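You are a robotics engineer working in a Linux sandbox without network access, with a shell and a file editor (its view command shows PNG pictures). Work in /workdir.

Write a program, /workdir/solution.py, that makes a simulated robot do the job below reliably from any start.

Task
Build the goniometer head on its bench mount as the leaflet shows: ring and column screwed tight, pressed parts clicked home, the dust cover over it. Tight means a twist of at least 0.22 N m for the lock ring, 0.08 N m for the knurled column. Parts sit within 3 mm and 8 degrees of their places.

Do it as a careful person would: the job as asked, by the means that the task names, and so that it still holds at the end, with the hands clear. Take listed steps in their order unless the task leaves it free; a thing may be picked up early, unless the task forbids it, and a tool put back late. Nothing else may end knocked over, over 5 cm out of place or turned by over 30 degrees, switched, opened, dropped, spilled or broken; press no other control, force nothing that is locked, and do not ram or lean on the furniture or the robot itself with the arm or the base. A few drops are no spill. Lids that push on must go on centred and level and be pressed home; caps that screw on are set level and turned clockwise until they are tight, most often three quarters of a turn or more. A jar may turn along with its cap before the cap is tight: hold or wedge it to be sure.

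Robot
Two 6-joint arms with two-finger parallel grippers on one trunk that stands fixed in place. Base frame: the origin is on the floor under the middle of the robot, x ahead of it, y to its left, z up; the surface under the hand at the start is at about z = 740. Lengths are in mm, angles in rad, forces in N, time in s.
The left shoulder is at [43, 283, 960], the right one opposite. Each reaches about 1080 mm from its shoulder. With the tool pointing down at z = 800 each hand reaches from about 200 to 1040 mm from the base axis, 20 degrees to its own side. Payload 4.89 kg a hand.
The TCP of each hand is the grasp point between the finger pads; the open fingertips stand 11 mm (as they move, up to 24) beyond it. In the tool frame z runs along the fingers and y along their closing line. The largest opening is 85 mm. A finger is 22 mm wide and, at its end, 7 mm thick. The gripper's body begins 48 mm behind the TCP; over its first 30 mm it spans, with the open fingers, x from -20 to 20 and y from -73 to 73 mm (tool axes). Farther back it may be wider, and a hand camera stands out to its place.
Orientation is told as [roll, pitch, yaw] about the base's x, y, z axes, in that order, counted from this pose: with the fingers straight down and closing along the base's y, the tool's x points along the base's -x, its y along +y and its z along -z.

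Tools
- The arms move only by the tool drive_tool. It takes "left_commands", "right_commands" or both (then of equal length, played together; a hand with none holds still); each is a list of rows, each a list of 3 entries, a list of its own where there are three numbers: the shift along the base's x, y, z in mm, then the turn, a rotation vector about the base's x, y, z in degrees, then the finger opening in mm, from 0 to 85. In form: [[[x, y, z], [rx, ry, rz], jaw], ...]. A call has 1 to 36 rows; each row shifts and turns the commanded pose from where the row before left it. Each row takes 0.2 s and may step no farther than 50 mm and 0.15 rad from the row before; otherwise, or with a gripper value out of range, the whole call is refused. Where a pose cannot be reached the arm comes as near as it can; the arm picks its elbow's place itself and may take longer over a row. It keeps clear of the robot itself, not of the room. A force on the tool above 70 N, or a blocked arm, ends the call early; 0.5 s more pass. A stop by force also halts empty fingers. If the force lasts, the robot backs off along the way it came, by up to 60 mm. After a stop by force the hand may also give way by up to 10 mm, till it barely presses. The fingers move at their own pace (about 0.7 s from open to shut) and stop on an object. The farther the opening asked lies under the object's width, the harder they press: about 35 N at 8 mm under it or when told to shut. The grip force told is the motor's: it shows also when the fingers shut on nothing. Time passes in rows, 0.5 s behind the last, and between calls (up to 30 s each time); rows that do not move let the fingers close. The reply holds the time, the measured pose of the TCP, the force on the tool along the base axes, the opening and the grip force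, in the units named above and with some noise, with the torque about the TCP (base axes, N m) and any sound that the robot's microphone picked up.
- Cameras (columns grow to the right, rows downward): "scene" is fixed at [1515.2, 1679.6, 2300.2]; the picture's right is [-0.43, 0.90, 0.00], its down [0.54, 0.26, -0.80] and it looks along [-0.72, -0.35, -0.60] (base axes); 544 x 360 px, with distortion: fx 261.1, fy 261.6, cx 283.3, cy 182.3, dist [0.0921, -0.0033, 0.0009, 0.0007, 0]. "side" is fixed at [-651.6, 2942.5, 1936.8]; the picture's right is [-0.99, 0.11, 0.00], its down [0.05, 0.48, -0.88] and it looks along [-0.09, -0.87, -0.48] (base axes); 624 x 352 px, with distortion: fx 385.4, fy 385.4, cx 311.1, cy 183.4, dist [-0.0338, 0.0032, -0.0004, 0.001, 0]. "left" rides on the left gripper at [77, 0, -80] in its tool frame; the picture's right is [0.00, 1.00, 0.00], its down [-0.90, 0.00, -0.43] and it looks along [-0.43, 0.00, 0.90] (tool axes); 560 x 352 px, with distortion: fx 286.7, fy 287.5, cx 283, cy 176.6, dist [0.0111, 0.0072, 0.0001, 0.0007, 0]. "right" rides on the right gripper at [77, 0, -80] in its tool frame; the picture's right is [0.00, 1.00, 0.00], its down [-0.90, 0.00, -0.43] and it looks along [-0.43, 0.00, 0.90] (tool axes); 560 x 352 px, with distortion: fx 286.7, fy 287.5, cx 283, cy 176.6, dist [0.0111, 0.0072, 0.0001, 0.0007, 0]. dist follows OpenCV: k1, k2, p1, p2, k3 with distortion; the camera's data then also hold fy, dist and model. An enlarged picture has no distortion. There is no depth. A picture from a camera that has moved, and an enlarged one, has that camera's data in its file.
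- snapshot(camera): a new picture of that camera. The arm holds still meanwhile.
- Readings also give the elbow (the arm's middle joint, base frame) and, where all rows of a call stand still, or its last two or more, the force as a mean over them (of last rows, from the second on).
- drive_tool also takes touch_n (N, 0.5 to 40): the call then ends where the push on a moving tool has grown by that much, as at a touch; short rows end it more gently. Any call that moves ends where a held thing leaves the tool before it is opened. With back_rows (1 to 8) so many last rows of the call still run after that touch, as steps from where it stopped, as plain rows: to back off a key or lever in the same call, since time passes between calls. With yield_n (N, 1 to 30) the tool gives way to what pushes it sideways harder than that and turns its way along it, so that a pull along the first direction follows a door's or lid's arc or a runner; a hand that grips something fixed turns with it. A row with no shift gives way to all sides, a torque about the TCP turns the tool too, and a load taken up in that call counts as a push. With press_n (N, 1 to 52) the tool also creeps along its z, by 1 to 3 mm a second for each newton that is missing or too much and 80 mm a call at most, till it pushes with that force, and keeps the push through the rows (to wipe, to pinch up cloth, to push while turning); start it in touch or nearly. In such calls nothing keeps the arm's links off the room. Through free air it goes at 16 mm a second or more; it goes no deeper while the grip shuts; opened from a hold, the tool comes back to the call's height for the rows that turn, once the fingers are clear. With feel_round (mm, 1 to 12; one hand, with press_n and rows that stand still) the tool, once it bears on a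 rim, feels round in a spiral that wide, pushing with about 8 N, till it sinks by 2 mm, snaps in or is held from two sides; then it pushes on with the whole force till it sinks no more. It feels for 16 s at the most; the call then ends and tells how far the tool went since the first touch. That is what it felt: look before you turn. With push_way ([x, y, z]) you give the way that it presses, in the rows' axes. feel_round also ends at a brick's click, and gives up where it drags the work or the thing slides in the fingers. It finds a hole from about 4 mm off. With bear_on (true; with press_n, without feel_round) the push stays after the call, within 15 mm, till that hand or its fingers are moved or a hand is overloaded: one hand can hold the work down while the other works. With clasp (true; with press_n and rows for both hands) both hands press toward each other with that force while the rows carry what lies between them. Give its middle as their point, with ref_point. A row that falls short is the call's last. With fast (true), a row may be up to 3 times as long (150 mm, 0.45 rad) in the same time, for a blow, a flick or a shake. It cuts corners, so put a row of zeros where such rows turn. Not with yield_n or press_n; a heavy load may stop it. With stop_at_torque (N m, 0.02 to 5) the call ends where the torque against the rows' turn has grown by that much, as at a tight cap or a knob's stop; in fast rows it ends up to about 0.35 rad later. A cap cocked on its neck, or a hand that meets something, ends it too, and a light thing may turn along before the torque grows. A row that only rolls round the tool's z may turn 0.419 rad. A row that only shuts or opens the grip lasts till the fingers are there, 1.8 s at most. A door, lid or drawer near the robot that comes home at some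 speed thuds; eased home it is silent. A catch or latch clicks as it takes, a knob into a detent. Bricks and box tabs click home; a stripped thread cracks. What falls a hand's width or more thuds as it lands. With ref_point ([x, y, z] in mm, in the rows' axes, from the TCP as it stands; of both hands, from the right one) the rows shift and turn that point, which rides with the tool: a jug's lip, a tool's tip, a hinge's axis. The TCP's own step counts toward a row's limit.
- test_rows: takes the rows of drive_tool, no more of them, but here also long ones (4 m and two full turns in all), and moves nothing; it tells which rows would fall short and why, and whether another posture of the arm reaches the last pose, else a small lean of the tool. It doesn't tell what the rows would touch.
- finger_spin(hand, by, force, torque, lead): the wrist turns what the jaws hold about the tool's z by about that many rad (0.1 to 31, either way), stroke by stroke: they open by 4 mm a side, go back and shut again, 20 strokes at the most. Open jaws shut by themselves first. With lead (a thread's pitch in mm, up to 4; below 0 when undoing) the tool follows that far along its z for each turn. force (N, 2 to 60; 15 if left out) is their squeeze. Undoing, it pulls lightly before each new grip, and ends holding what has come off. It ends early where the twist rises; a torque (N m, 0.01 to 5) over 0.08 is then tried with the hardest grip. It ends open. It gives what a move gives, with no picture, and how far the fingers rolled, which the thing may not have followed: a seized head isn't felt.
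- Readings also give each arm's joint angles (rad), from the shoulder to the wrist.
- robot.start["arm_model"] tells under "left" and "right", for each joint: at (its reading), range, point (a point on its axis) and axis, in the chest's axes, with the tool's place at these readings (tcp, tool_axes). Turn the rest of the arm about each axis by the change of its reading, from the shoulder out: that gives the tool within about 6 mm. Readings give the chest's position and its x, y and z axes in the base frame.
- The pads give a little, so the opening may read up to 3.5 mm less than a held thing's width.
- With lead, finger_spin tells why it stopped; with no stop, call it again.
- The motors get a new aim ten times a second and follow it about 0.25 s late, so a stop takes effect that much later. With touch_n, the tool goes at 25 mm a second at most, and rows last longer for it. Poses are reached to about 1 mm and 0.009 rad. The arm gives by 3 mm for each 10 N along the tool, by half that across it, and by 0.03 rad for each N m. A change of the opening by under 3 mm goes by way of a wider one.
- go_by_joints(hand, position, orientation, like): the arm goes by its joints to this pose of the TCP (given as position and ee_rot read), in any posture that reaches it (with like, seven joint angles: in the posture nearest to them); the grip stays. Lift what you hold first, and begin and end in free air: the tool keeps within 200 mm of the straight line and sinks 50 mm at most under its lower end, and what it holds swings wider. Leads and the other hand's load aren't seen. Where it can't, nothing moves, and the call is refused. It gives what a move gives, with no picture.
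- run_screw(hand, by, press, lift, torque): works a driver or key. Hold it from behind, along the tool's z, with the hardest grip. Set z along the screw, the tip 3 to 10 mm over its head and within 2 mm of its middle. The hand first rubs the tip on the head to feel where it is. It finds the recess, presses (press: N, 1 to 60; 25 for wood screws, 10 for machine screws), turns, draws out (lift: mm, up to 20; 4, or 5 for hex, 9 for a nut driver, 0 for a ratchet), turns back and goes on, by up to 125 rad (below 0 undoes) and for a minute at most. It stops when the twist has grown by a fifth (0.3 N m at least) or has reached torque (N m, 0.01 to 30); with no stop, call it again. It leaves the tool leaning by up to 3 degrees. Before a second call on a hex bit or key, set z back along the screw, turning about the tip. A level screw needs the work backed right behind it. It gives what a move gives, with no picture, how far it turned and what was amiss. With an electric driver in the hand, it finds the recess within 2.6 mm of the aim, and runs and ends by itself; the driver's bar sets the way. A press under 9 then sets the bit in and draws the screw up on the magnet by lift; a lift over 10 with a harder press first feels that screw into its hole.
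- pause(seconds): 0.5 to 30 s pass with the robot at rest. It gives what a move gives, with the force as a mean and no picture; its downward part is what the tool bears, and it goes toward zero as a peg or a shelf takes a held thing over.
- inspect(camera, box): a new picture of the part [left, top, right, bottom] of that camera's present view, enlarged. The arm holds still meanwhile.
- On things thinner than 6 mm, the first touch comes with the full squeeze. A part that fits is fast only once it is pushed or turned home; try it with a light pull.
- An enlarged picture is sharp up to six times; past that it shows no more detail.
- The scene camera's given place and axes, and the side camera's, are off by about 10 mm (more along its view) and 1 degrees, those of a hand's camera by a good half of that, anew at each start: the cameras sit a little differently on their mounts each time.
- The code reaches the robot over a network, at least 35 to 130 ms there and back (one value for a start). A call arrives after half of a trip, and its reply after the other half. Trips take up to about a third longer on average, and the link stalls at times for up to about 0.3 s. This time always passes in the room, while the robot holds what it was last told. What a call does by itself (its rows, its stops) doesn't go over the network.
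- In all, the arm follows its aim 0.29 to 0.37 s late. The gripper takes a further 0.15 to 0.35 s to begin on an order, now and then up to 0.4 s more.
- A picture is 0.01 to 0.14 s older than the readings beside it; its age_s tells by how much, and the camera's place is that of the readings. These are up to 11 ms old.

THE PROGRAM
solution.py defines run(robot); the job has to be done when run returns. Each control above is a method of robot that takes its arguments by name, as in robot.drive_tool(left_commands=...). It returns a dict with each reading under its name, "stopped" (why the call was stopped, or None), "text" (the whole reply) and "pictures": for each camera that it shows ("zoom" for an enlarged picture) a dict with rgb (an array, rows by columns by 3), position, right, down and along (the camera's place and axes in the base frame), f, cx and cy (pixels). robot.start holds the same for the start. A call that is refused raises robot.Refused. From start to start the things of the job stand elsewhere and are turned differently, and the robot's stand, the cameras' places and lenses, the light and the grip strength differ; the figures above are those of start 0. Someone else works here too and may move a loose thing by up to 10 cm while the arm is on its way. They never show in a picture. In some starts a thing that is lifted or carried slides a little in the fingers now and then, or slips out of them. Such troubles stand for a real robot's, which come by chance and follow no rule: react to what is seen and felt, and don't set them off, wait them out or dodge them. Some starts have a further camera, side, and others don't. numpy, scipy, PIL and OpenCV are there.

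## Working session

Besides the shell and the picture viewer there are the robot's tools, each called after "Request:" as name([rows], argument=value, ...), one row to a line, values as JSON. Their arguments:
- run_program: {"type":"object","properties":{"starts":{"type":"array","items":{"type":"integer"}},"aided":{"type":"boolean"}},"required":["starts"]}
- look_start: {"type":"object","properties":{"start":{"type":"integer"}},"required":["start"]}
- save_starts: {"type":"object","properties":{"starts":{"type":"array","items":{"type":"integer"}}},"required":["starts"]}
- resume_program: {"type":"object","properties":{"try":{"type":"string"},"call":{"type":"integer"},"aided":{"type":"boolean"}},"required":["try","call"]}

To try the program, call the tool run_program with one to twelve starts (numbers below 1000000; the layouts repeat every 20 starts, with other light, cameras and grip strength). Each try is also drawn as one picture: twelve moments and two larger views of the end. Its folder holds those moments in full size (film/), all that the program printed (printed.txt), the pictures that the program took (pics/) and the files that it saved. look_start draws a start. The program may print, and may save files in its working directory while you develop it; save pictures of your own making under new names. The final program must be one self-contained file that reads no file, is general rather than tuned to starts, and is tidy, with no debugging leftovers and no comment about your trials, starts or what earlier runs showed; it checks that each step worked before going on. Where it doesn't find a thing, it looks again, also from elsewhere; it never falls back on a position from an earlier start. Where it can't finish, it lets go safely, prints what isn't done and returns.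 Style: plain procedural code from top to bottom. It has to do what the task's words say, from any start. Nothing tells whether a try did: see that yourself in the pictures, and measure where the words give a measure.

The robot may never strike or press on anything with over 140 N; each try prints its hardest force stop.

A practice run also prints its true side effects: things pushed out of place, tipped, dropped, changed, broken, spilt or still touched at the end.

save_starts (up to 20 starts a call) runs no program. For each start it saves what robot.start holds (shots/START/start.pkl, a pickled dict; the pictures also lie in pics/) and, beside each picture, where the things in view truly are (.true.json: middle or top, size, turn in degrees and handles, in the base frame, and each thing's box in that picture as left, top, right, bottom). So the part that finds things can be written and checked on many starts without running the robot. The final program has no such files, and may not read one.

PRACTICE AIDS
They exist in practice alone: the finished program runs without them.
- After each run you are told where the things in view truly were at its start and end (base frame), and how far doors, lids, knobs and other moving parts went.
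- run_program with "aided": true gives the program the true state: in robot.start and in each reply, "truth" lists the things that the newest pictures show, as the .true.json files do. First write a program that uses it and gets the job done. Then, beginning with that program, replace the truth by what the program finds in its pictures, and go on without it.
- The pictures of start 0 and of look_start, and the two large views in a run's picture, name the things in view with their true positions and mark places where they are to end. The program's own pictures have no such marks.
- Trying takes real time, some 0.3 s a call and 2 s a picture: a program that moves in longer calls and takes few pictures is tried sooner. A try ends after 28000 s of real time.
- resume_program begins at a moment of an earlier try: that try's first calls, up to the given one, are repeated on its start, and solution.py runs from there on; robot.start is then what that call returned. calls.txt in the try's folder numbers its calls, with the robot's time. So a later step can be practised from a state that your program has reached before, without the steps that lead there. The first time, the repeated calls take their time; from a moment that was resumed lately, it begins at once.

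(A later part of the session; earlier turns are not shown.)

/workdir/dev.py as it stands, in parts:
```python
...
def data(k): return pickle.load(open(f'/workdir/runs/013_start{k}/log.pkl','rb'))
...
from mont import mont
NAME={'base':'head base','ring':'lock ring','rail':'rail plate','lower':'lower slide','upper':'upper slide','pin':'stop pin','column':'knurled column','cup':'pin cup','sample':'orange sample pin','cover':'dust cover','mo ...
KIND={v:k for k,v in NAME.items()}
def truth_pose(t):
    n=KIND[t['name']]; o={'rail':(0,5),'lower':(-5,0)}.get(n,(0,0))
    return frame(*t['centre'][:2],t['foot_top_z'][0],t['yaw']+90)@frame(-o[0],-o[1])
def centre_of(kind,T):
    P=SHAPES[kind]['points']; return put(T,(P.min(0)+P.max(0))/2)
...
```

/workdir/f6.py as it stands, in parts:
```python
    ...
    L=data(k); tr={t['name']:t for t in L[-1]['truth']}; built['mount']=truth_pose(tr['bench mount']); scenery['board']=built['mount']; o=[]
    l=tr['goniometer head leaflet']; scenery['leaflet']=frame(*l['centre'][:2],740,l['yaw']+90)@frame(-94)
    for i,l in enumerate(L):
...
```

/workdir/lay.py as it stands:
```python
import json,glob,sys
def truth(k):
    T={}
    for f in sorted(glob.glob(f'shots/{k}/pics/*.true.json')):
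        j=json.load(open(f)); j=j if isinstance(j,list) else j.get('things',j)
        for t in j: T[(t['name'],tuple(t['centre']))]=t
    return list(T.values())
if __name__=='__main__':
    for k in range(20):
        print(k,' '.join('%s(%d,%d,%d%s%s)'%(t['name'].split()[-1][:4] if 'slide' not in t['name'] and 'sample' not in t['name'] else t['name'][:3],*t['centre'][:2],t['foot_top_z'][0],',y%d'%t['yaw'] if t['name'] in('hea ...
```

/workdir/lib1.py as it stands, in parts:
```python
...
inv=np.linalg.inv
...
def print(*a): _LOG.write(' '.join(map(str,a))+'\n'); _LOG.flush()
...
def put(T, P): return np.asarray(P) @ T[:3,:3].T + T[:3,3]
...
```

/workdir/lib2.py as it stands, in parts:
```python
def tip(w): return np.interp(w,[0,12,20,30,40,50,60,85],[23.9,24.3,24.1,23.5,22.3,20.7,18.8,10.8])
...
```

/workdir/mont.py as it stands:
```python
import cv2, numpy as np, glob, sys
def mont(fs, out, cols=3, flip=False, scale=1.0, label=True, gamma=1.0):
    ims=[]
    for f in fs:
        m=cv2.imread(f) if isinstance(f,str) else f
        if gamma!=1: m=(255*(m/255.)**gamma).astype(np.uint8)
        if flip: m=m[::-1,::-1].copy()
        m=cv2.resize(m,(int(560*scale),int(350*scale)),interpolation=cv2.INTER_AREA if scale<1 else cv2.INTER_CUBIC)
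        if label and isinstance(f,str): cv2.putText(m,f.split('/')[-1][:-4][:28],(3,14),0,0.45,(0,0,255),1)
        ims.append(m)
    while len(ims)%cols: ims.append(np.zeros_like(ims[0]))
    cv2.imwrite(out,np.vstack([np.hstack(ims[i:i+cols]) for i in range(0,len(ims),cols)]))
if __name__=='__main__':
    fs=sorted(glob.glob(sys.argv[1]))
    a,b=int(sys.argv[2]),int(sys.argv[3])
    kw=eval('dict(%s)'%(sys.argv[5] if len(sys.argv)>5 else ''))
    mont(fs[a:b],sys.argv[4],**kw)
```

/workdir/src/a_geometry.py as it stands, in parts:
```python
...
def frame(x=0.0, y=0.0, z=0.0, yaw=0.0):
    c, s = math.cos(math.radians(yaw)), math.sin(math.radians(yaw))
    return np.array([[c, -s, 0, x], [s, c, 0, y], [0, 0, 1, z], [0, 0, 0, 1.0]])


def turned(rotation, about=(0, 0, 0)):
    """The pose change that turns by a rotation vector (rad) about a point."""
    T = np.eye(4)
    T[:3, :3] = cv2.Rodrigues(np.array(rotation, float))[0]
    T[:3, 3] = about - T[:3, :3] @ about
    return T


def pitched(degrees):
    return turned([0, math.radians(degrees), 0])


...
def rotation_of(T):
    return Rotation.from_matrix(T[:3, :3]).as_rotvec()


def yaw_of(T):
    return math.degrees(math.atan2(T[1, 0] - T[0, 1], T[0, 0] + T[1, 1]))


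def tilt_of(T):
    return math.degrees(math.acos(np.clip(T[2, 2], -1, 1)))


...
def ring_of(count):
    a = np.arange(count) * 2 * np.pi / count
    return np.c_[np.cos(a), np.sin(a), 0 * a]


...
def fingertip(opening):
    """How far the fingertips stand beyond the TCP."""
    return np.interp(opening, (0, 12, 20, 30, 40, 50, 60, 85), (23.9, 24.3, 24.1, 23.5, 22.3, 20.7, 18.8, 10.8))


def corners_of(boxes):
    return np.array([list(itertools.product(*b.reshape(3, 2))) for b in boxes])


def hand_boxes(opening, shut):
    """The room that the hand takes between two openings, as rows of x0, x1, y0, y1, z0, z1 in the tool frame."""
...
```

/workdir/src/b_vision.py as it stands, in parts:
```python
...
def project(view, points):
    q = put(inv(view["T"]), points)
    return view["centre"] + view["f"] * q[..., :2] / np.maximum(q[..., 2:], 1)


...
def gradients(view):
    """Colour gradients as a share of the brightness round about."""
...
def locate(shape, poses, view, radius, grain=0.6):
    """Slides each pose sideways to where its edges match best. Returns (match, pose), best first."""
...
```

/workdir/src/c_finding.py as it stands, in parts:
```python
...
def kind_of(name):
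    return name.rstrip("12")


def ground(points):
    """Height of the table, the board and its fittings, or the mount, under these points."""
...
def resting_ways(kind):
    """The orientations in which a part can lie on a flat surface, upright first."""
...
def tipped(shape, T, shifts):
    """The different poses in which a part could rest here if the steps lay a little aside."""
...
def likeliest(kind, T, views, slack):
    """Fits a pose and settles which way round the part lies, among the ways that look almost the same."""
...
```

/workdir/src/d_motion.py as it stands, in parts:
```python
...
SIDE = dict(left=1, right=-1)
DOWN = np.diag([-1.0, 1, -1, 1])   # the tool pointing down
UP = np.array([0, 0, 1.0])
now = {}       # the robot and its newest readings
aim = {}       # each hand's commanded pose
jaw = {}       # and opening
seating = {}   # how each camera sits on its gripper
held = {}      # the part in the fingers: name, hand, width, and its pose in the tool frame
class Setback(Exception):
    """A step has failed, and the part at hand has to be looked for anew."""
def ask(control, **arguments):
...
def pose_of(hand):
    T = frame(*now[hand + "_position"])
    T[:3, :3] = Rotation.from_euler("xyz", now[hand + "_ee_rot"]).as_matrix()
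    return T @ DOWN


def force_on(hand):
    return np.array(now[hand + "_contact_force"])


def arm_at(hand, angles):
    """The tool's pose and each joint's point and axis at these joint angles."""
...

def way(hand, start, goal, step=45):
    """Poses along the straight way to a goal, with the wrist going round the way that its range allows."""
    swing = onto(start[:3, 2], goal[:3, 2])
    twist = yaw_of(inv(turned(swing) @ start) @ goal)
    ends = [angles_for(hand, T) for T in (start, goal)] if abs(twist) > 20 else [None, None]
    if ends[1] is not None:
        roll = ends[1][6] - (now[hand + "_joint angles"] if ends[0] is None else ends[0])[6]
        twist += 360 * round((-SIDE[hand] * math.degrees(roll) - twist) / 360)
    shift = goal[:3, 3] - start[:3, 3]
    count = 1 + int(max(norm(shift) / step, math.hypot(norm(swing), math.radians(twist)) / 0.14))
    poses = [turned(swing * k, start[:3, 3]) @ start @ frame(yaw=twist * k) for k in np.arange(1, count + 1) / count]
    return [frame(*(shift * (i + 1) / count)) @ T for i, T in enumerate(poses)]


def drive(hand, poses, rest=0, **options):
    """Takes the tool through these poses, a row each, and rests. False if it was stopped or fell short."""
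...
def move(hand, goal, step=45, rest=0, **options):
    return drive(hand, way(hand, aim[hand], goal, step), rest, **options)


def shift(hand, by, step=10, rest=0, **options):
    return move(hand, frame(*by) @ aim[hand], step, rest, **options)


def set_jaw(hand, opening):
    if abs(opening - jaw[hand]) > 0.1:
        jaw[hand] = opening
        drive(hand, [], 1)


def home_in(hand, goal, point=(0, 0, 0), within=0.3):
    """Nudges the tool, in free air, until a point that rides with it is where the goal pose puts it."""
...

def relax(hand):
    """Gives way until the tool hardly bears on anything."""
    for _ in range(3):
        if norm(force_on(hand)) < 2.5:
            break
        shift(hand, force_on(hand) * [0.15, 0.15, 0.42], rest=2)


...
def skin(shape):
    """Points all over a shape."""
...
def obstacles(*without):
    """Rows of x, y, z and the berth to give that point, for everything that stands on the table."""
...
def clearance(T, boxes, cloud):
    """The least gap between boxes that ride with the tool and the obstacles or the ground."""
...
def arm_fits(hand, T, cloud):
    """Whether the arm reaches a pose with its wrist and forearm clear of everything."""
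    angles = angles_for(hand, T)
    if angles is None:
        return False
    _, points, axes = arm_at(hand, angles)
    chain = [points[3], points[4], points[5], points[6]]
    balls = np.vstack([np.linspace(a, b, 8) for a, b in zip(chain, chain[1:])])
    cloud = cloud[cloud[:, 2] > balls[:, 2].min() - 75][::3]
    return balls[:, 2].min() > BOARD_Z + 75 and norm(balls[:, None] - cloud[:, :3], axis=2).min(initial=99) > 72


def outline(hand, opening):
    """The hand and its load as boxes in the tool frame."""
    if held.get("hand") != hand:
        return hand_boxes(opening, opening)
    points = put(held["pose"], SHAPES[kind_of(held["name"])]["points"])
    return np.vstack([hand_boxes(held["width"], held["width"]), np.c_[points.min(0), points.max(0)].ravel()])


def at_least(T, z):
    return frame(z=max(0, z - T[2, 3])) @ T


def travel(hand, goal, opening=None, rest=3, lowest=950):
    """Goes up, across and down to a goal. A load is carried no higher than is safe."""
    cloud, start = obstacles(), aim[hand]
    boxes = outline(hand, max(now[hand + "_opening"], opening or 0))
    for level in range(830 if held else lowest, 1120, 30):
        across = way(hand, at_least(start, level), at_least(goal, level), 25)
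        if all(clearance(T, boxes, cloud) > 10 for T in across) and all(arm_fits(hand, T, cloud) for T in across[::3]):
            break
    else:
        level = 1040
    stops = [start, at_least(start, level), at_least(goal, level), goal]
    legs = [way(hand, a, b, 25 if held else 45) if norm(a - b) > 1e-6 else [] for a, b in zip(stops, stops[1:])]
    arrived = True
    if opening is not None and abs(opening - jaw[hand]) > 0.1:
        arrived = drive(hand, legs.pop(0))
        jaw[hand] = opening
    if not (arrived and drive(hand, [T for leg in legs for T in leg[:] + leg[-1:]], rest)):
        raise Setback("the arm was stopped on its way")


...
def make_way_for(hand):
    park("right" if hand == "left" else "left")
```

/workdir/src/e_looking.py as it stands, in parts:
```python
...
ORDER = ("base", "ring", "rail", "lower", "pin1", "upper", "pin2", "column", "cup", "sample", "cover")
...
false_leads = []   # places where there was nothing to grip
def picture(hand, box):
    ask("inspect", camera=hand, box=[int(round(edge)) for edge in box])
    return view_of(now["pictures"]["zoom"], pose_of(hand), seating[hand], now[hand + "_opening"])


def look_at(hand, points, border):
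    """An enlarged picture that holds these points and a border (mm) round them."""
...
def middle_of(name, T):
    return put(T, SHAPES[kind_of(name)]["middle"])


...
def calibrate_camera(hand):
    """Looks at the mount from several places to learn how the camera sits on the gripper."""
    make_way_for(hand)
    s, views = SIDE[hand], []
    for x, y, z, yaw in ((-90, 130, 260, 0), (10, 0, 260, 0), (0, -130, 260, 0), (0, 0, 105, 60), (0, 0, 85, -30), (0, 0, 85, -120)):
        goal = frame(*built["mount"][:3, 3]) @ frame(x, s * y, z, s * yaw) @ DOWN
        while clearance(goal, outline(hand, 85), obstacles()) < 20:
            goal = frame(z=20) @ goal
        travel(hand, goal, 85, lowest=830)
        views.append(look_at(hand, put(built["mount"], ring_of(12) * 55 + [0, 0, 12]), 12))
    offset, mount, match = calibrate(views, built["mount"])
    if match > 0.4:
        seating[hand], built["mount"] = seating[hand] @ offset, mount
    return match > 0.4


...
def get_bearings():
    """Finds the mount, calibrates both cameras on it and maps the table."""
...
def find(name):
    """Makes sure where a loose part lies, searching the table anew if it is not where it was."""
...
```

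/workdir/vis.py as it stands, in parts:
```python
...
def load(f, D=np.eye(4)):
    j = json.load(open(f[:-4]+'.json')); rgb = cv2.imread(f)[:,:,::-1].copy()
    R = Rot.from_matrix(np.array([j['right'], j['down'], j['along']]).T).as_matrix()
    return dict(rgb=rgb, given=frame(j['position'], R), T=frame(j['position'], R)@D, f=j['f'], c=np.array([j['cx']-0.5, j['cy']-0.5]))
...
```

```bash
cd /workdir && cat > src/f_handling.py <<'E'


# ---------------------------------------------------------------- picking up and putting down

# Where a part can be pinched: the turn of the fingers on it (None: any), its width, the middle of the two faces,
# their half length, their lowest and highest z, and the usual height of the fingertips.
GRIPS = dict(
    base=[(None, 26, (0, 0), 0, 6, 23, 8)],
    ring=[(None, 50, (0, 0), 0, 0, 16.5, 4.5)],
    rail=[(90, 30, (0, 0), 20, 0, 7, 1), (0, 50, (0, 5), 15, 0, 7, 1)],
    lower=[(90, 50, (-5, 0), 15, 0, 12, 2.5), (0, 30, (-5, 0), 25, 0, 12, 2.5)],
    upper=[(0, 30, (0, 0), 15, 0, 12, 2.5), (90, 30, (0, 0), 15, 5, 12, 2.5)],
    pin=[(None, 12, (0, 0), 0, 6.7, 29.2, 19.5)],
    column=[(None, 21.6, (0, 0), 0, 13, 23.2, 14)],
    cup=[(None, 18, (0, 0), 0, 0.5, 13.5, 2)],
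    sample=[(None, 12, (0, 0), 0, 0.7, 11, 4)],
    cover=[(None, 20, (0, 0), 0, 141, 159, 146)],
)
SHIFTS = np.arange(-21.0, 22)
IN_FINGERS = (2, 1, 2, 0.005, 0.2, 0.005)   # a fit's slack, in the tool frame, for a part between the pads


def depth_limits(tool, boxes, cloud):
    """For each shift along the tool's x, how far the tool must stay back along its z (below zero) to touch nothing."""
    x, y, z = put(inv(tool), cloud[:, :3]).T
    berth, limits = cloud[:, 3], np.zeros(len(SHIFTS))
    for x0, x1, y0, y1, z0, z1 in boxes:
        k = (y > y0 - berth) & (y < y1 + berth) & (z < z1 + berth) & (z > z0 - 45) & (x > x0 - 30) & (x < x1 + 30)
        hit = np.abs(x[k] - SHIFTS[:, None] - (x0 + x1) / 2) < (x1 - x0) / 2 + berth[k]
        limits = np.minimum(limits, np.where(hit, z[k] - z1 - berth[k], 0).min(1, initial=0))
    corners = (put(tool, corners_of(boxes)) + SHIFTS[:, None, None, None] * tool[:3, 0]).reshape(-1, 3)
    gaps = (corners[:, 2] - ground(corners)).reshape(len(SHIFTS), -1, 8).min(2) - np.where(np.arange(len(boxes)) < 4, 1.2, 8)
    return np.minimum(limits, gaps.min(1) / -tool[2, 2])


def holds(kind, T):
    """The ways to hold a part from above: tool pose in the part's frame, width, face points in the tool frame, lean."""
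    level = math.degrees(math.atan2(T[2, 1], T[2, 0]))
    for turn, width, (x, y), half, low, high, tips in GRIPS[kind]:
        faces = np.array([(s, 0, z) for s in np.arange(-half, half + 1, 2) for z in np.arange(low + 0.25, high, 0.5)])
        for yaw in level + np.arange(0, 360, 15) if turn is None else (turn, turn + 180):
            for lean in range(-180, 180, 15):
                tool = frame(z=tips + 7) @ pitched(lean) @ DOWN @ frame(z=7 - fingertip(width))
                grip = frame(x, y, 0, yaw) @ tool
                if (T @ grip)[2, 2] < -0.45 and abs((T @ grip)[2, 1]) < 0.52:
                    yield grip, width, put(inv(tool), faces), lean


def firmness(faces, width, depths):
    """For each shift, how much of a part's faces lies well between the pads; 1 is plenty."""
    between = (np.abs(faces[:, 0] - SHIFTS[:, None]) < 9.8) & (faces[:, 2] - depths[:, None] < fingertip(width) - 1.2)
    return np.minimum(between.sum(1) / (16 if len(faces) < 50 else 90), 1)


def plan(name, goals, berths=1.0):
    """The best hold that is free at the part and along one of the goals, each a cost and poses that end at it.

    Returns hand, grip, width, opening and goal, or None.
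    """
    kind, T = kind_of(name), loose[name]
    cloud = obstacles(name) * [1, 1, 1, berths]
    here, there = (cloud[norm(cloud[:, :3] - P[:3, 3], axis=1) < 400] for P in (T, goals[0][1][-1]))
    own, options, known = put(T, skin(SHAPES[kind])), [], {}
    for grip, width, faces, lean in holds(kind, T):
        tool = T @ grip
        wider = own[np.abs(put(inv(tool), own)[:, 1]) > width / 2 + 0.5]
        for gap in (12, 6):
            depths = depth_limits(tool, hand_boxes(width + gap, width), np.vstack([here, np.c_[wider, np.full(len(wider), 1.5)]]))
            for cost, poses in goals if firmness(faces, width, depths).max() > 0.4 else ():
                end = poses[-1] @ grip
                key = (width, *end.round(1).ravel())
                if end[2, 2] > -0.33:
                    continue
                if key not in known:
                    known[key] = np.min([depth_limits(P @ grip, hand_boxes(width + 7, width), there) for P in poses], axis=0)
                both = np.minimum(depths, known[key])
                firm = firmness(faces, width, both)
                costs = 40 * (1 - firm) + 0.3 * np.abs(SHIFTS) + 999 * (firm < 0.4)
                best = costs.argmin()
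                cost += costs[best] + 0.3 * abs(lean) + (12 - gap)
                cost += sum(tilt_of(P @ DOWN) ** 2 / 150 + 0.02 * abs(yaw_of(P @ DOWN)) for P in (tool, end))
                for hand in SIDE if cost < 999 else ():
                    options.append((cost - 0.05 * SIDE[hand] * T[1, 3], hand, grip @ frame(SHIFTS[best], 0, both[best]),
                                    width, width + gap, poses[-1]))
    fits = {}
    for _, hand, grip, width, opening, goal in sorted(options, key=lambda option: option[0]):
        for tool in (T @ grip, goal @ grip, at_least(T @ grip, 950), frame(z=60) @ goal @ grip):
            key = (hand, *tool[:3, :3].round(1).ravel(), *(tool[:3, 3] // 25))
            if key not in fits:
                fits[key] = arm_fits(hand, tool, cloud)
            if not fits[key]:
                break
        else:
            return hand, grip, width, opening, goal
    return None


def free_spot(name):
    """A flat place in easy reach, as far as can be from everything else."""
    mount, cloud, radius = built["mount"], obstacles(name)[::4], 45 if name == "cover" else SHAPES[kind_of(name)]["radius"] + 8
    low, tall = (cloud[cloud[:, 2] > BOARD_Z + height, :2] for height in (0.5, 60))
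    best, spot = -math.inf, None
    for x, y in itertools.product(np.arange(400, mount[0, 3] + 120, 20), np.arange(-340, 341, 20)):
        point = np.array([x, y, 0.0])
        heights = ground(point + ring_of(12) * radius)
        if np.ptp(heights) == 0 and heights[0] <= BOARD_Z:
            worth = min(norm(low - (x, y), axis=1).min(), radius + 45) - 0.04 * norm(loose[name][:2, 3] - (x, y))
            if name == "cover":
                worth += 0.5 * min(norm(mount[:2, 3] - (x, y)), 230)
            else:
                worth += 0.2 * norm(tall - (x, y), axis=1).min(initial=250) - 0.06 * abs(y) - 0.06 * abs(x - 540)
            if worth > best:
                best, spot = worth, frame(x, y, heights[0])
    return spot


def load_view(hand):
    """An enlarged picture of the held part, with the camera placed in the tool frame."""
    tool = pose_of(hand)
    view = look_at(hand, put(tool @ held["pose"], SHAPES[kind_of(held["name"])]["points"]), 6)
    return dict(view, T=inv(tool) @ view["T"], blockers=[(hulls, inv(tool) @ B) for hulls, B in view["blockers"]])


def check_load(hand):
    """Looks whether the held part has slid in the fingers, and takes note of how it sits now."""
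    shape, view, before = SHAPES[kind_of(held["name"])], load_view(hand), held["looks"]
    middle, down = put(before, shape["middle"]), -pose_of(hand)[2, :3]
    slid = [frame(*(down * far)) @ turned([0, pitch, 0], middle) @ before for far in (-5, 0, 5, 10) for pitch in (-0.2, 0, 0.2)]
    tries = [fit(shape, T, [view], IN_FINGERS) for T in [before] + [T for _, T in locate(shape, slid, view, 9, 0.3)[:3]]]
    looks, match = max(tries, key=lambda f: f[1] + 0.04 * (f is tries[0]))
    moved = np.abs(project(view, put(looks, shape["points"])) - project(view, put(before, shape["points"]))).mean()
    if match > 0.3 and moved * norm(middle - view["T"][:3, 3]) / view["f"] > 0.15:
        held.update(pose=looks @ inv(before) @ held["pose"], looks=looks)


def withdraw(hand, opening):
    """Opens the fingers and backs off."""
    held.clear()
    set_jaw(hand, min(opening, 85))
    move(hand, aim[hand] @ frame(z=-24), step=6)


def pick(name, hand, grip, width, opening):
    """Grips a part and lifts it. False, with the hand empty, if it lies another way round than it seemed."""
    kind, planned = kind_of(name), loose[name]
    shape, slack = SHAPES[kind], (20, 20, 0.3, 0.03, 0.03, 0.1) if kind == "cover" else RESTING
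    make_way_for(hand)
    travel(hand, planned @ grip @ frame(z=-40), opening)
    view = look_at(hand, put(planned, shape["points"]), 10)
    T, match = max((likeliest(kind, T, [view], slack) for T in (planned, locate(shape, [planned], view, 7, 0.4)[0][1])),
                   key=lambda f: f[1])
    if match < (0.2 if kind == "cover" else 0.36):
        raise Setback("it is not where it was")
    loose[name] = T
    if norm(rotation_of(inv(planned) @ T)) > 0.3:
        return False

    tool = T @ grip
    move(hand, tool @ frame(z=-14), step=15, rest=2)
    home_in(hand, tool @ frame(z=-14), (0, 0, 20), 0.5)
    if not move(hand, aim[hand] @ frame(z=14), step=4, rest=2, touch_n=4):
        if put(inv(tool), pose_of(hand)[:3, 3])[2] < -3:
            raise Setback("the fingers met something")
        move(hand, aim[hand] @ frame(z=-0.7), rest=2)
    set_jaw(hand, 0)
    if not -4 < now[hand + "_opening"] - width < 2.5:
        false_leads.extend([middle_of(name, T)] * (now[hand + "_opening"] < 3))
        withdraw(hand, opening)
        raise Setback("the fingers did not close on it")

    x, _, z = put(inv(pose_of(hand)), tool[:3, 3])
    held.update(name=name, hand=hand, width=width, pose=frame(x, 0, z) @ inv(grip), origin=T)
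    view = load_view(hand)
    pose, match = likeliest(kind, held["pose"], [view], (2, 1, 0.01, 0.005, 0.03, 0.005))
    if match > 0.3:
        if norm(rotation_of(inv(held["pose"]) @ pose)) > 0.35:
            loose[name] = pose_of(hand) @ pose
            withdraw(hand, opening)
            return False
        held["pose"] = pose
    held["looks"] = fit(shape, held["pose"], [view], IN_FINGERS)[0]
    del loose[name]
    shift(hand, 24 * UP, step=6)
    return True


def put_down(hand, goal):
    """Sets the held part down gently in this pose and lets go of it."""
    name = held["name"]
    travel(hand, frame(z=22) @ goal @ inv(held["pose"]))
    check_load(hand)
    move(hand, frame(z=6) @ goal @ inv(held["pose"]), step=8, rest=1)
    shift(hand, -9 * UP, step=1.5, rest=2, touch_n=2.5)
    relax(hand)
    loose[name] = pose_of(hand) @ held["pose"]
    withdraw(hand, held["width"] + 7)


def set_aside(name):
    """Moves a part to a free place, upright if that can be done, else on its side. False if it can't be gripped."""
    spot = free_spot(name)
    ways = resting_ways(kind_of(name))
    if kind_of(name) in ROUND:
        ways = [ways[0]] + [turned(np.radians(spin) * lying[:3, 2], lying[:3, 3]) @ lying for lying in ways[1:2] for spin in range(0, 360, 15)]
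    goals = [(0 if way is ways[0] else 80 - 60 * way[2, 2], [spot @ frame(yaw=yaw) @ way]) for way in ways for yaw in range(0, 360, 45)]
    chosen = plan(name, goals) or plan(name, goals, 0.4)
    if chosen and pick(name, *chosen[:4]):
        put_down(chosen[0], chosen[4])
    return chosen is not None
E
cat > src/g_assembly.py <<'E'


# ---------------------------------------------------------------- building the head

# For each part: what it sits on, its pose there, and two heights above that seat: where it first meets the head,
# and where it stops unless it is screwed in. Last, the force (N) to press it with.
SEATS = dict(
    base=("mount", frame(z=32), 6, 0, 6), ring=("mount", frame(z=26), 18, 4, 5), rail=("base", frame(z=24), 6, 0, 18),
    lower=("rail", frame(z=7), 0, 0, 0), pin1=("rail", frame(0, 21.5, 1), 5, 0, 14),
    upper=("lower", frame(z=12), 0, 0, 0), pin2=("lower", frame(-21.5, 0, 6), 5, 0, 14),
    column=("upper", frame(z=12), 8, 4.5, 5), cup=("column", frame(z=24), 6, 0, 14),
    sample=("cup", frame(z=10), 4, 0, 3), cover=("mount", frame(z=12), 132, 0, 3),
)
CLICKING = ("rail", "pin1", "pin2", "cup")
RUNS = dict(lower=np.array([0, -1.0, 0]), upper=np.array([1.0, 0, 0]))   # the way that each slide is pushed on
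RUN_IN = 33
TWISTS = dict(ring=(0.22, 0.35), column=(0.08, 0.16))   # N m: what is asked for, and what is aimed at
THREAD = 4 * 2 * np.pi


def seat_of(name):
    return built[SEATS[name][0]] @ SEATS[name][1]


def seat_goals(name):
    """The poses in which a part counts as fitted, each with the way that leads to it."""
    turn = 180 if name == "upper" else 15 if kind_of(name) in ROUND and name != "base" else 360
    before = [frame(*(-RUNS[name] * far)) for far in (RUN_IN, RUN_IN / 2)] if name in RUNS else []
    return [(0, [seat_of(name) @ T @ frame(yaw=yaw) for T in before + [frame(z=SEATS[name][3])]]) for yaw in range(0, 360, turn)]


def head_top():
    return max(put(T, SHAPES[kind_of(name)]["points"])[:, 2].max() for name, T in built.items())


def screened(view, hand, name):
    """The view with the fitted parts and the load counted as things that hide the named one."""
    blockers = [(SHAPES[kind_of(other)]["hulls"], T) for other, T in built.items() if other != name]
    if held:
        blockers.append((SHAPES[kind_of(held["name"])]["hulls"], pose_of(hand) @ held["pose"]))
    gradients(view)
    return dict(view, blockers=view["blockers"] + blockers)


def measure_head(hand):
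    """Looks where the mount and the parts on it stand now, since the mount can slide. Returns the picture."""
    mount, shape = built["mount"], SHAPES["mount"]
    view = look_at(hand, put(mount, [*(ring_of(8) * 50 + 12 * UP), (head_top() + 15 - BOARD_Z) * UP]), 8)
    seen = screened(view, hand, "mount")
    T, match = fit(shape, mount, [seen], (20, 20, 0.005, 1e-4, 1e-4, 0.1))
    for _, start in locate(shape, [mount @ frame(yaw=yaw) for yaw in range(-20, 21, 5)], seen, 25)[:2] if match < 0.5 else ():
        T, match = max((T, match), fit(shape, start, [seen], (20, 20, 0.005, 1e-4, 1e-4, 0.1)), key=lambda f: f[1])
    for name in list(built):
        if name in ("base", "rail", "lower", "upper", "column", "cup"):
            slack = (0.3, 0.3, 0.002, 1e-4, 1e-4, 1e-4 if name in ("column", "cup") else 0.02)
            T, match = fit(SHAPES[name], built[name], [screened(view, hand, name)], slack, (1.5, 1, 0.6, 0.4, 0.4))
        elif name != "mount":
            continue
        if match > 0.3:
            change = T @ inv(built[name])
            for other in list(built)[list(built).index(name):]:
                built[other] = change @ built[other]
    return view


def hover(name, hand, spin):
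    """Holds a part above and behind its seat, and measures both. Returns the pose in which it is to end."""
    goal = seat_of(name) @ spin
    tool = frame(z=max(head_top() + 12 - goal[2, 3], 25)) @ goal @ inv(held["pose"])
    away = (goal[:3, 3] - (tool @ CAMERA)[:3, 3]) * [1, 1, 0]
    tool = frame(*(away / norm(away) * (15 + np.abs(SHAPES[kind_of(name)]["points"][:, :2]).max()))) @ tool
    travel(hand, cleared(hand, tool, 6))
    check_load(hand)
    measure_head(hand)
    return seat_of(name) @ spin


def bring(hand, pose, within=0.3, **options):
    """Takes the held part across to above a pose, then down to it, and sets its foot exactly."""
    tool = pose @ inv(held["pose"])
    move(hand, at_least(tool, aim[hand][2, 3]), step=15, rest=1)
    if move(hand, tool, step=8, rest=2, **options):
        home_in(hand, tool, held["pose"][:3, 3], within)


def short_of(hand, goal):
    """Where the held part's foot is, counted from the goal."""
    return put(pose_of(hand) @ held["pose"], (0, 0, 0)) - goal[:3, 3]


def insert(name, hand, spin):
    """Lowers a part onto its peg, thread or recess and presses it home. True once it is there."""
    _, _, entry, rest, push = SEATS[name]
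    for attempt in range(4):
        goal, snaps = hover(name, hand, spin), now["snaps"]
        if kind_of(name) == "pin":
            away = (goal[:3, 3] - built[SEATS[name][0]][:3, 3]) * [1, 1, 0]
            bring(hand, frame(*(0.9 * away / norm(away) + 15 * UP)) @ goal, 0.5)
            shift(hand, -7 * UP, step=2, touch_n=3)
        bring(hand, frame(z=entry + 3 - rest) @ goal)
        shift(hand, -(short_of(hand, goal)[2] + 1.2) * UP, step=5 if name == "cover" else 2, rest=2, touch_n=3)
        slack = 3.5 if name == "cover" else 1.3
        if now["snaps"] == snaps and (name in CLICKING or short_of(hand, goal)[2] > slack):
            feel = dict(feel_round=2.5) if attempt > 0 and short_of(hand, goal)[2] > slack else {}
            drive(hand, [], 8, press_n=max(push, 9) if feel else push, push_way=[0, 0, -1], **feel)
        if name in ("base", "rail") and now["snaps"] == snaps and 1.3 < short_of(hand, goal)[2] < 4.8:
            for degrees in (6, -12, 18, -24):
                wiggle = turned(np.radians(degrees) * UP, goal[:3, 3]) @ aim[hand]
                drive(hand, way(hand, aim[hand], wiggle, 1, 0.02), press_n=push, push_way=[0, 0, -1], stop_at_torque=0.12)
                if short_of(hand, goal)[2] < 1.3:
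                    break
        relax(hand)
        if now["snaps"] > snaps:
            return True
        check_load(hand)
        if short_of(hand, goal)[2] < (0.8 if name in CLICKING else slack):
            return True
        shift(hand, (entry + 6 - rest - short_of(hand, goal)[2]) * UP, step=4)
    return False


def slide_on(name, hand, spin):
    """Sets a slide down in front of its dovetail and pushes it along to the wall. True once it is there."""
    for attempt in range(3):
        goal = hover(name, hand, spin)
        run = seat_of(name)[:3, :3] @ RUNS[name]
        start = frame(*(-RUN_IN * run)) @ goal
        bring(hand, frame(z=3) @ start)
        shift(hand, -(short_of(hand, goal)[2] + 1.5 * attempt) * UP, step=1, rest=2, touch_n=3)
        relax(hand)
        for left in (22, 14, 7, 2.5, 1, 0, -1, -2, -3):
            shift(hand, (-short_of(hand, goal) @ run - left) * run, step=3, rest=3)
            push = -force_on(hand) @ run
            if push > (4.5 if short_of(hand, goal) @ run > -1.3 else 7):
                break
            relax(hand, across=run)
        relax(hand)
        if short_of(hand, goal) @ run > -1.3:
            return True
        shift(hand, -(short_of(hand, start) @ run + 1) * run, step=3)
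    return False


def where_on_head(name, hand):
    """Looks at a part that has been let go on the head. Returns its offset from its seat, or None if it isn't there."""
    held_at = seat_of(name)[:3, 3] + 12 * UP
    turn = yaw_of(aim[hand] @ DOWN) if tilt_of(aim[hand] @ DOWN) < 20 else 0
    top = max(head_top(), held_at[2] + SHAPES[kind_of(name)]["points"][:, 2].max() - 12)
    travel(hand, cleared(hand, frame(*held_at[:2], top + 45, turn) @ frame(-10) @ DOWN, 6), 85, lowest=830)
    view = screened(measure_head(hand), hand, name)
    shape, seat = SHAPES[kind_of(name)], seat_of(name)
    if name in RUNS:
        starts, slack = [frame(*(-far * RUNS[name])) for far in range(0, RUN_IN + 3, 3)], (1, 1, 0.005, 1e-4, 1e-4, 0.02)
    else:
        starts, slack = [frame(z=z) for z in (0, 2, 4, 6, 8)], (0.01, 0.01, 2, 1e-4, 1e-4, 0.02)
    T, match = max((fit(shape, seat @ start, [view], slack, (1.5, 1, 0.6, 0.5)) for start in starts), key=lambda f: f[1])
    return put(inv(seat), T[:3, 3]) if match > 0.3 else None


def nudge_home(name, hand, offset):
    """Pushes a slide, or presses a part that clicks, the rest of its way with the shut fingers."""
    T = seat_of(name) @ frame(*offset)
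    top = SHAPES[kind_of(name)]["points"][:, 2].max() if name != "rail" else 12
    if name in RUNS:
        tool = T @ frame(*(-27 * RUNS[name] + 4 * UP), 90 * (name == "upper")) @ DOWN @ frame(z=-fingertip(0))
    else:
        tool = T @ frame(z=top + 4) @ DOWN @ frame(z=-fingertip(0))
    travel(hand, frame(z=20) @ tool, 0, lowest=830)
    move(hand, tool, step=5, rest=2, touch_n=4)
    if name in RUNS:
        run = T[:3, :3] @ RUNS[name]
        shift(hand, (5 - offset @ RUNS[name]) * run, step=2, rest=2, touch_n=6)
        shift(hand, -3 * run)
    else:
        shift(hand, -6 * UP, step=2, touch_n=3)
        drive(hand, [], 8, press_n=24, push_way=[0, 0, -1])
    shift(hand, 25 * UP, step=6)


def roll(hand, angle, step, lead=0.0, **options):
    """Turns the tool clockwise (rad) about its axis. Returns how far it went, and whether nothing stopped it."""
    before, count = now[hand + "_joint angles"][6], math.ceil(abs(angle) / step)
    poses = [aim[hand] @ frame(0, 0, lead * part / (2 * np.pi), math.degrees(part)) for part in np.linspace(0, angle, count + 1)[1:]]
    free = drive(hand, poses, **options)
    return SIDE[hand] * (before - now[hand + "_joint angles"][6]), free


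def twist_on(hand):
    readings = [now[hand + "_moment"][2]]
    for _ in range(3):
        ask("pause", seconds=0.5)
        readings.append(now[hand + "_moment"][2])
    return np.mean(readings)


def screw_tight(name, hand):
    """Turns the ring or the column down its thread, stroke by stroke, until it takes the twist that is asked for."""
    (least, wanted), (_, width, _, _, _, _, tips), seat = TWISTS[name], GRIPS[name][0], seat_of(name)
    stop = 0.4 * wanted + 0.04
    tool = frame(*seat[:2, 3], seat[2, 3] + SEATS[name][3] + tips + fingertip(width), yaw_of(aim[hand] @ DOWN)) @ DOWN
    travel(hand, frame(z=30) @ tool, width + 10, rest=0, lowest=830)
    move(hand, tool, step=5, rest=2, touch_n=4)
    home_in(hand, tool)
    done = 0.0
    while done < 2 * THREAD:
        set_jaw(hand, width + 8)
        roll(hand, SIDE[hand] * now[hand + "_joint angles"][6] - 2.88, 0.41)
        tool = frame(*tool[:2, 3], tool[2, 3] - min(done, THREAD) / (2 * np.pi), yaw_of(aim[hand] @ DOWN)) @ DOWN @ frame()
        move(hand, tool, rest=2)
        tool = frame(z=min(done, THREAD) / (2 * np.pi)) @ tool
        set_jaw(hand, 0)
        if abs(now[hand + "_opening"] - width) > 4:
            raise Setback("the fingers did not close on it")
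        room = 5.7
        while room > 0.5:
            quick = done < THREAD - 3.5
            angle, free = roll(hand, min(room, THREAD - 3 - done) if quick else room, 0.41 if quick else 0.05, 1, stop_at_torque=stop)
            done, room = done + angle, room - angle
            twists = []
            while not free and room > 0.1 and len(twists) < 14 and (len(twists) < 7 or max(twists[-3:]) > 0.5 * least):
                angle, _ = roll(hand, 0.05, 0.05)
                done, room = done + angle, room - angle
                twists.append(twist_on(hand))
                if twists[-1] > wanted or sorted([0, 0] + twists)[-3] > 1.2 * least and twists[-1] < max(twists[:-2], default=0):
                    roll(hand, -0.01, 0.05)
                    withdraw(hand, width + 10)
                    return True
            if quick and free:
                break
    withdraw(hand, width + 10)
    return False


def fit_on(name):
    """Finds a part, carries it to the head and makes it fast there. True once that is seen to be so."""
    sure, hand = False, None
    for attempt in range(9):
        try:
            if not sure:
                find(name)
            sure, hand = False, None
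            chosen = plan(name, seat_goals(name))
            if chosen is None:
                if not set_aside(name):
                    neighbour = min(set(loose) - {name}, key=lambda other: gap_between(other, name), default=None)
                    if neighbour is None:
                        return False
                    find(neighbour)
                    set_aside(neighbour)
                continue
            if not pick(name, *chosen[:4]):
                sure = True
                continue
            hand, spin = chosen[0], inv(seat_of(name)) @ chosen[4]
            if not (slide_on if name in RUNS else insert)(name, hand, spin):
                raise Setback("it would not go home")
            withdraw(hand, held["width"] + 7)
        except Setback as why:
            print(f"{name}: {why}")
            back_off()
        if hand and name not in loose and make_fast(name, hand):
            built[name] = seat_of(name)
            return True
    return False


def gap_between(name, other):
    return norm(loose[name][:2, 3] - loose[other][:2, 3]) - min(SHAPES[kind_of(name)]["radius"], 100)


def make_fast(name, hand):
    """Checks a part that has been let go on the head, and finishes what is left: pushing, pressing or screwing."""
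    for attempt in range(3):
        offset = where_on_head(name, hand)
        if offset is None:
            return False
        if name in TWISTS:
            if screw_tight(name, hand):
                return True
        elif (-offset @ RUNS[name] < 0.9) if name in RUNS else offset[2] < (5 if name == "cover" else 2.2):
            return True
        elif name in RUNS or name in CLICKING:
            nudge_home(name, hand, offset)
    return False


def back_off():
    """After a setback: puts back what is still held, and lifts the hands clear."""
    for hand in SIDE:
        try:
            if held.get("hand") == hand:
                shift(hand, 15 * UP, step=5)
                put_down(hand, held["origin"])
        except Setback:
            pass
        if aim[hand][2, 3] < 950:
            withdraw(hand, now[hand + "_opening"] + 8)
            move(hand, at_least(aim[hand], 950))


def run(robot):
    now.update(robot.start, robot=robot, lenses=robot.start["pictures"], snaps=0, surveys=1)
    for hand in SIDE:
        aim[hand], jaw[hand], seating[hand] = pose_of(hand), 85, np.eye(4)
    try:
        if get_bearings():
            for name in ORDER:
                if not fit_on(name):
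                    break
    except (Setback, LookupError, robot.Refused) as why:
        print(f"Stopped: {why!r}")
        back_off()
    for hand in SIDE:
        move(hand, at_least(aim[hand], 1040))
    missing = [name for name in ORDER if name not in built]
    print("Not done: " + ", ".join(missing) if missing else "The head is built and covered.")
E
python3 - <<'E'
p='/workdir/src/d_motion.py'; s=open(p).read()
s=s.replace("def way(hand, start, goal, step=45):","def way(hand, start, goal, step=45, turn=0.14):").replace("math.radians(twist)) / 0.14))","math.radians(twist)) / turn))")
s=s.replace('''def relax(hand):
    """Gives way until the tool hardly bears on anything."""
    for _ in range(3):
        if norm(force_on(hand)) < 2.5:
            break
        shift(hand, force_on(hand) * [0.15, 0.15, 0.42], rest=2)
''','''def relax(hand, across=np.zeros(3)):
    """Gives way, except along the given direction, until the tool hardly bears on anything."""
    for _ in range(3):
        force = force_on(hand) - (force_on(hand) @ across) * across
        if norm(force) < 2.8:
            break
        shift(hand, force * [0.15, 0.15, 0.42], rest=2)
''')
s=s.replace('''def travel(''','''def cleared(hand, T, gap):
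    """The pose, raised as far as is needed to leave this gap round the hand."""
    boxes, cloud = outline(hand, 85), obstacles()
    while clearance(T, boxes, cloud) < gap:
        T = frame(z=10) @ T
    return T


def travel(''')
s=s.replace('''    return balls[:, 2].min() > BOARD_Z + 75 and norm(''','''    if balls[:, 2].min() < BOARD_Z + 75 or (balls[:, 1] * SIDE[hand]).min() < -230:
        return False
    return norm(''')
s=s.replace("    _, points, axes = arm_at(hand, angles)\n    chain = [points[3], points[4], points[5], points[6]]\n","    chain = arm_at(hand, angles)[1][3:]\n")
open(p,'w').write(s)
p='/workdir/src/e_looking.py'; s=open(p).read()
s=s.replace('''        while clearance(goal, outline(hand, 85), obstacles()) < 20:
            goal = frame(z=20) @ goal
        travel(hand, goal, 85, lowest=830)''','''        travel(hand, cleared(hand, goal, 15), 85, lowest=830)''')
open(p,'w').write(s)
E
cat > p1.py <<'E'
from dev import *
import lay
def setup(k):
    scenery.clear(); built.clear(); loose.clear(); held.clear()
    now.update(pickle.load(open(f'/workdir/shots/{k%20}/start.pkl','rb')))
    if k>=100: TR=data(k)[-1]['truth']
    else: TR=lay.truth(k)
    tr={t['name']:t for t in TR}; built['mount']=scenery['board']=truth_pose(tr['bench mount'])
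    l=tr.get('goniometer head leaflet')
    scenery['leaflet']=frame(*l['centre'][:2],740,l['yaw']+90)@frame(-94) if l else built['mount']@frame(180,0,-8)
    n=0
    for t in TR:
        kind=KIND.get(t['name'])
        if not kind or kind=='mount': continue
        name=kind
        if kind=='pin':
            if any(norm(centre_of('pin',T)-t['centre'])<8 for o,T in loose.items() if 'pin' in o): continue
            n+=1; name+=str(n)
        sh=SHAPES[kind]
        if t['tilt']>60:
            T=frame(0,0,740,np.random.default_rng(k+SEED).uniform(0,360))@resting_ways(kind)[1]
        else: T=frame(0,0,t['foot_top_z'][0],t['yaw']+90)
        T=frame(*(np.array(t['centre'])-centre_of(kind,T))[:2])@T
        if 0<t['tilt']<60:
            T=min(tipped(sh,T,(1,2,4,6,9,12)),key=lambda T:abs(tilt_of(T)-t['tilt'])); T=frame(*(np.array(t['centre'])-centre_of(kind,T))[:2])@T
        loose[name]=T
SEED=0
def desc(name,c):
    hand,grip,w,o,goal=c; T=loose[name]; a=T@grip; b=goal@grip; tip=put(grip,[0,0,fingertip(w)])
    return '%s w%d+%d tip%s y%d/%d%s'%(hand[0],w,o-w,tip.round(0).astype(int).tolist(),yaw_of(a@DOWN),yaw_of(b@DOWN),' lean%d/%d'%(tilt_of(a@DOWN),tilt_of(b@DOWN)) if tilt_of(a@DOWN)+tilt_of(b@DOWN)>2 else '')
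if __name__=='__main__':
  for k in map(int,sys.argv[1:]):
    setup(k); o=[]
    for name in ORDER:
        if name in loose:
            t0=time.time(); c=plan(name,seat_goals(name))
            o.append(name+' '+(desc(name,c) if c else 'NONE')+(' %.0fs'%(time.time()-t0) if time.time()-t0>6 else '')); del loose[name]
        built[name]=seat_of(name)
    print(k,' | '.join(o).replace(', ',','),flush=True)
E
export OMP_NUM_THREADS=1 OPENBLAS_NUM_THREADS=1; time python3 p1.py 19 100
```

```text
19 base l w26+12 tip[0,0,8] y-87/90 | ring l w50+12 tip[0,0,4] y3/0 7s | rail l w50+12 tip[0,5,1] y-124/0 | lower l w50+12 tip[-5,0,2] y-45/90 | pin1 r w12+12 tip[-3,1,20] y0/-74 11s | upper r w30+12 tip[0,0,8] y-27/90 | pin2 r w12+12 tip[0,0,20] y6/0 11s | column r w21+12 tip[0,0,14] y0/0 9s | cup r w18+12 tip[0,0,2] y3/0 9s | sample r w12+12 tip[0,0,6] y0/0 10s | cover r w20+12 tip[0,0,146] y-1/0 11s
100 base l w26+12 tip[0,0,8] y-99/14 6s | ring l w50+12 tip[0,0,4] y26/0 8s | rail l w50+12 tip[0,5,1] y65/0 | lower l w50+12 tip[-5,0,2] y-78/90 | pin1 r w12+12 tip[-3,-1,20] y1/-75 9s | upper l w30+12 tip[0,0,8] y-55/90 | pin2 r w12+12 tip[0,0,20] y4/0 9s | column r w21+12 tip[0,0,14] y6/0 6s | cup NONE | sample r w12+12 tip[0,0,6] y0/0 8s | cover r w20+12 tip[0,0,146] y0/3 lean6/0 8s
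real	2m21.127s
user	2m18.180s
sys	0m0.440s
```

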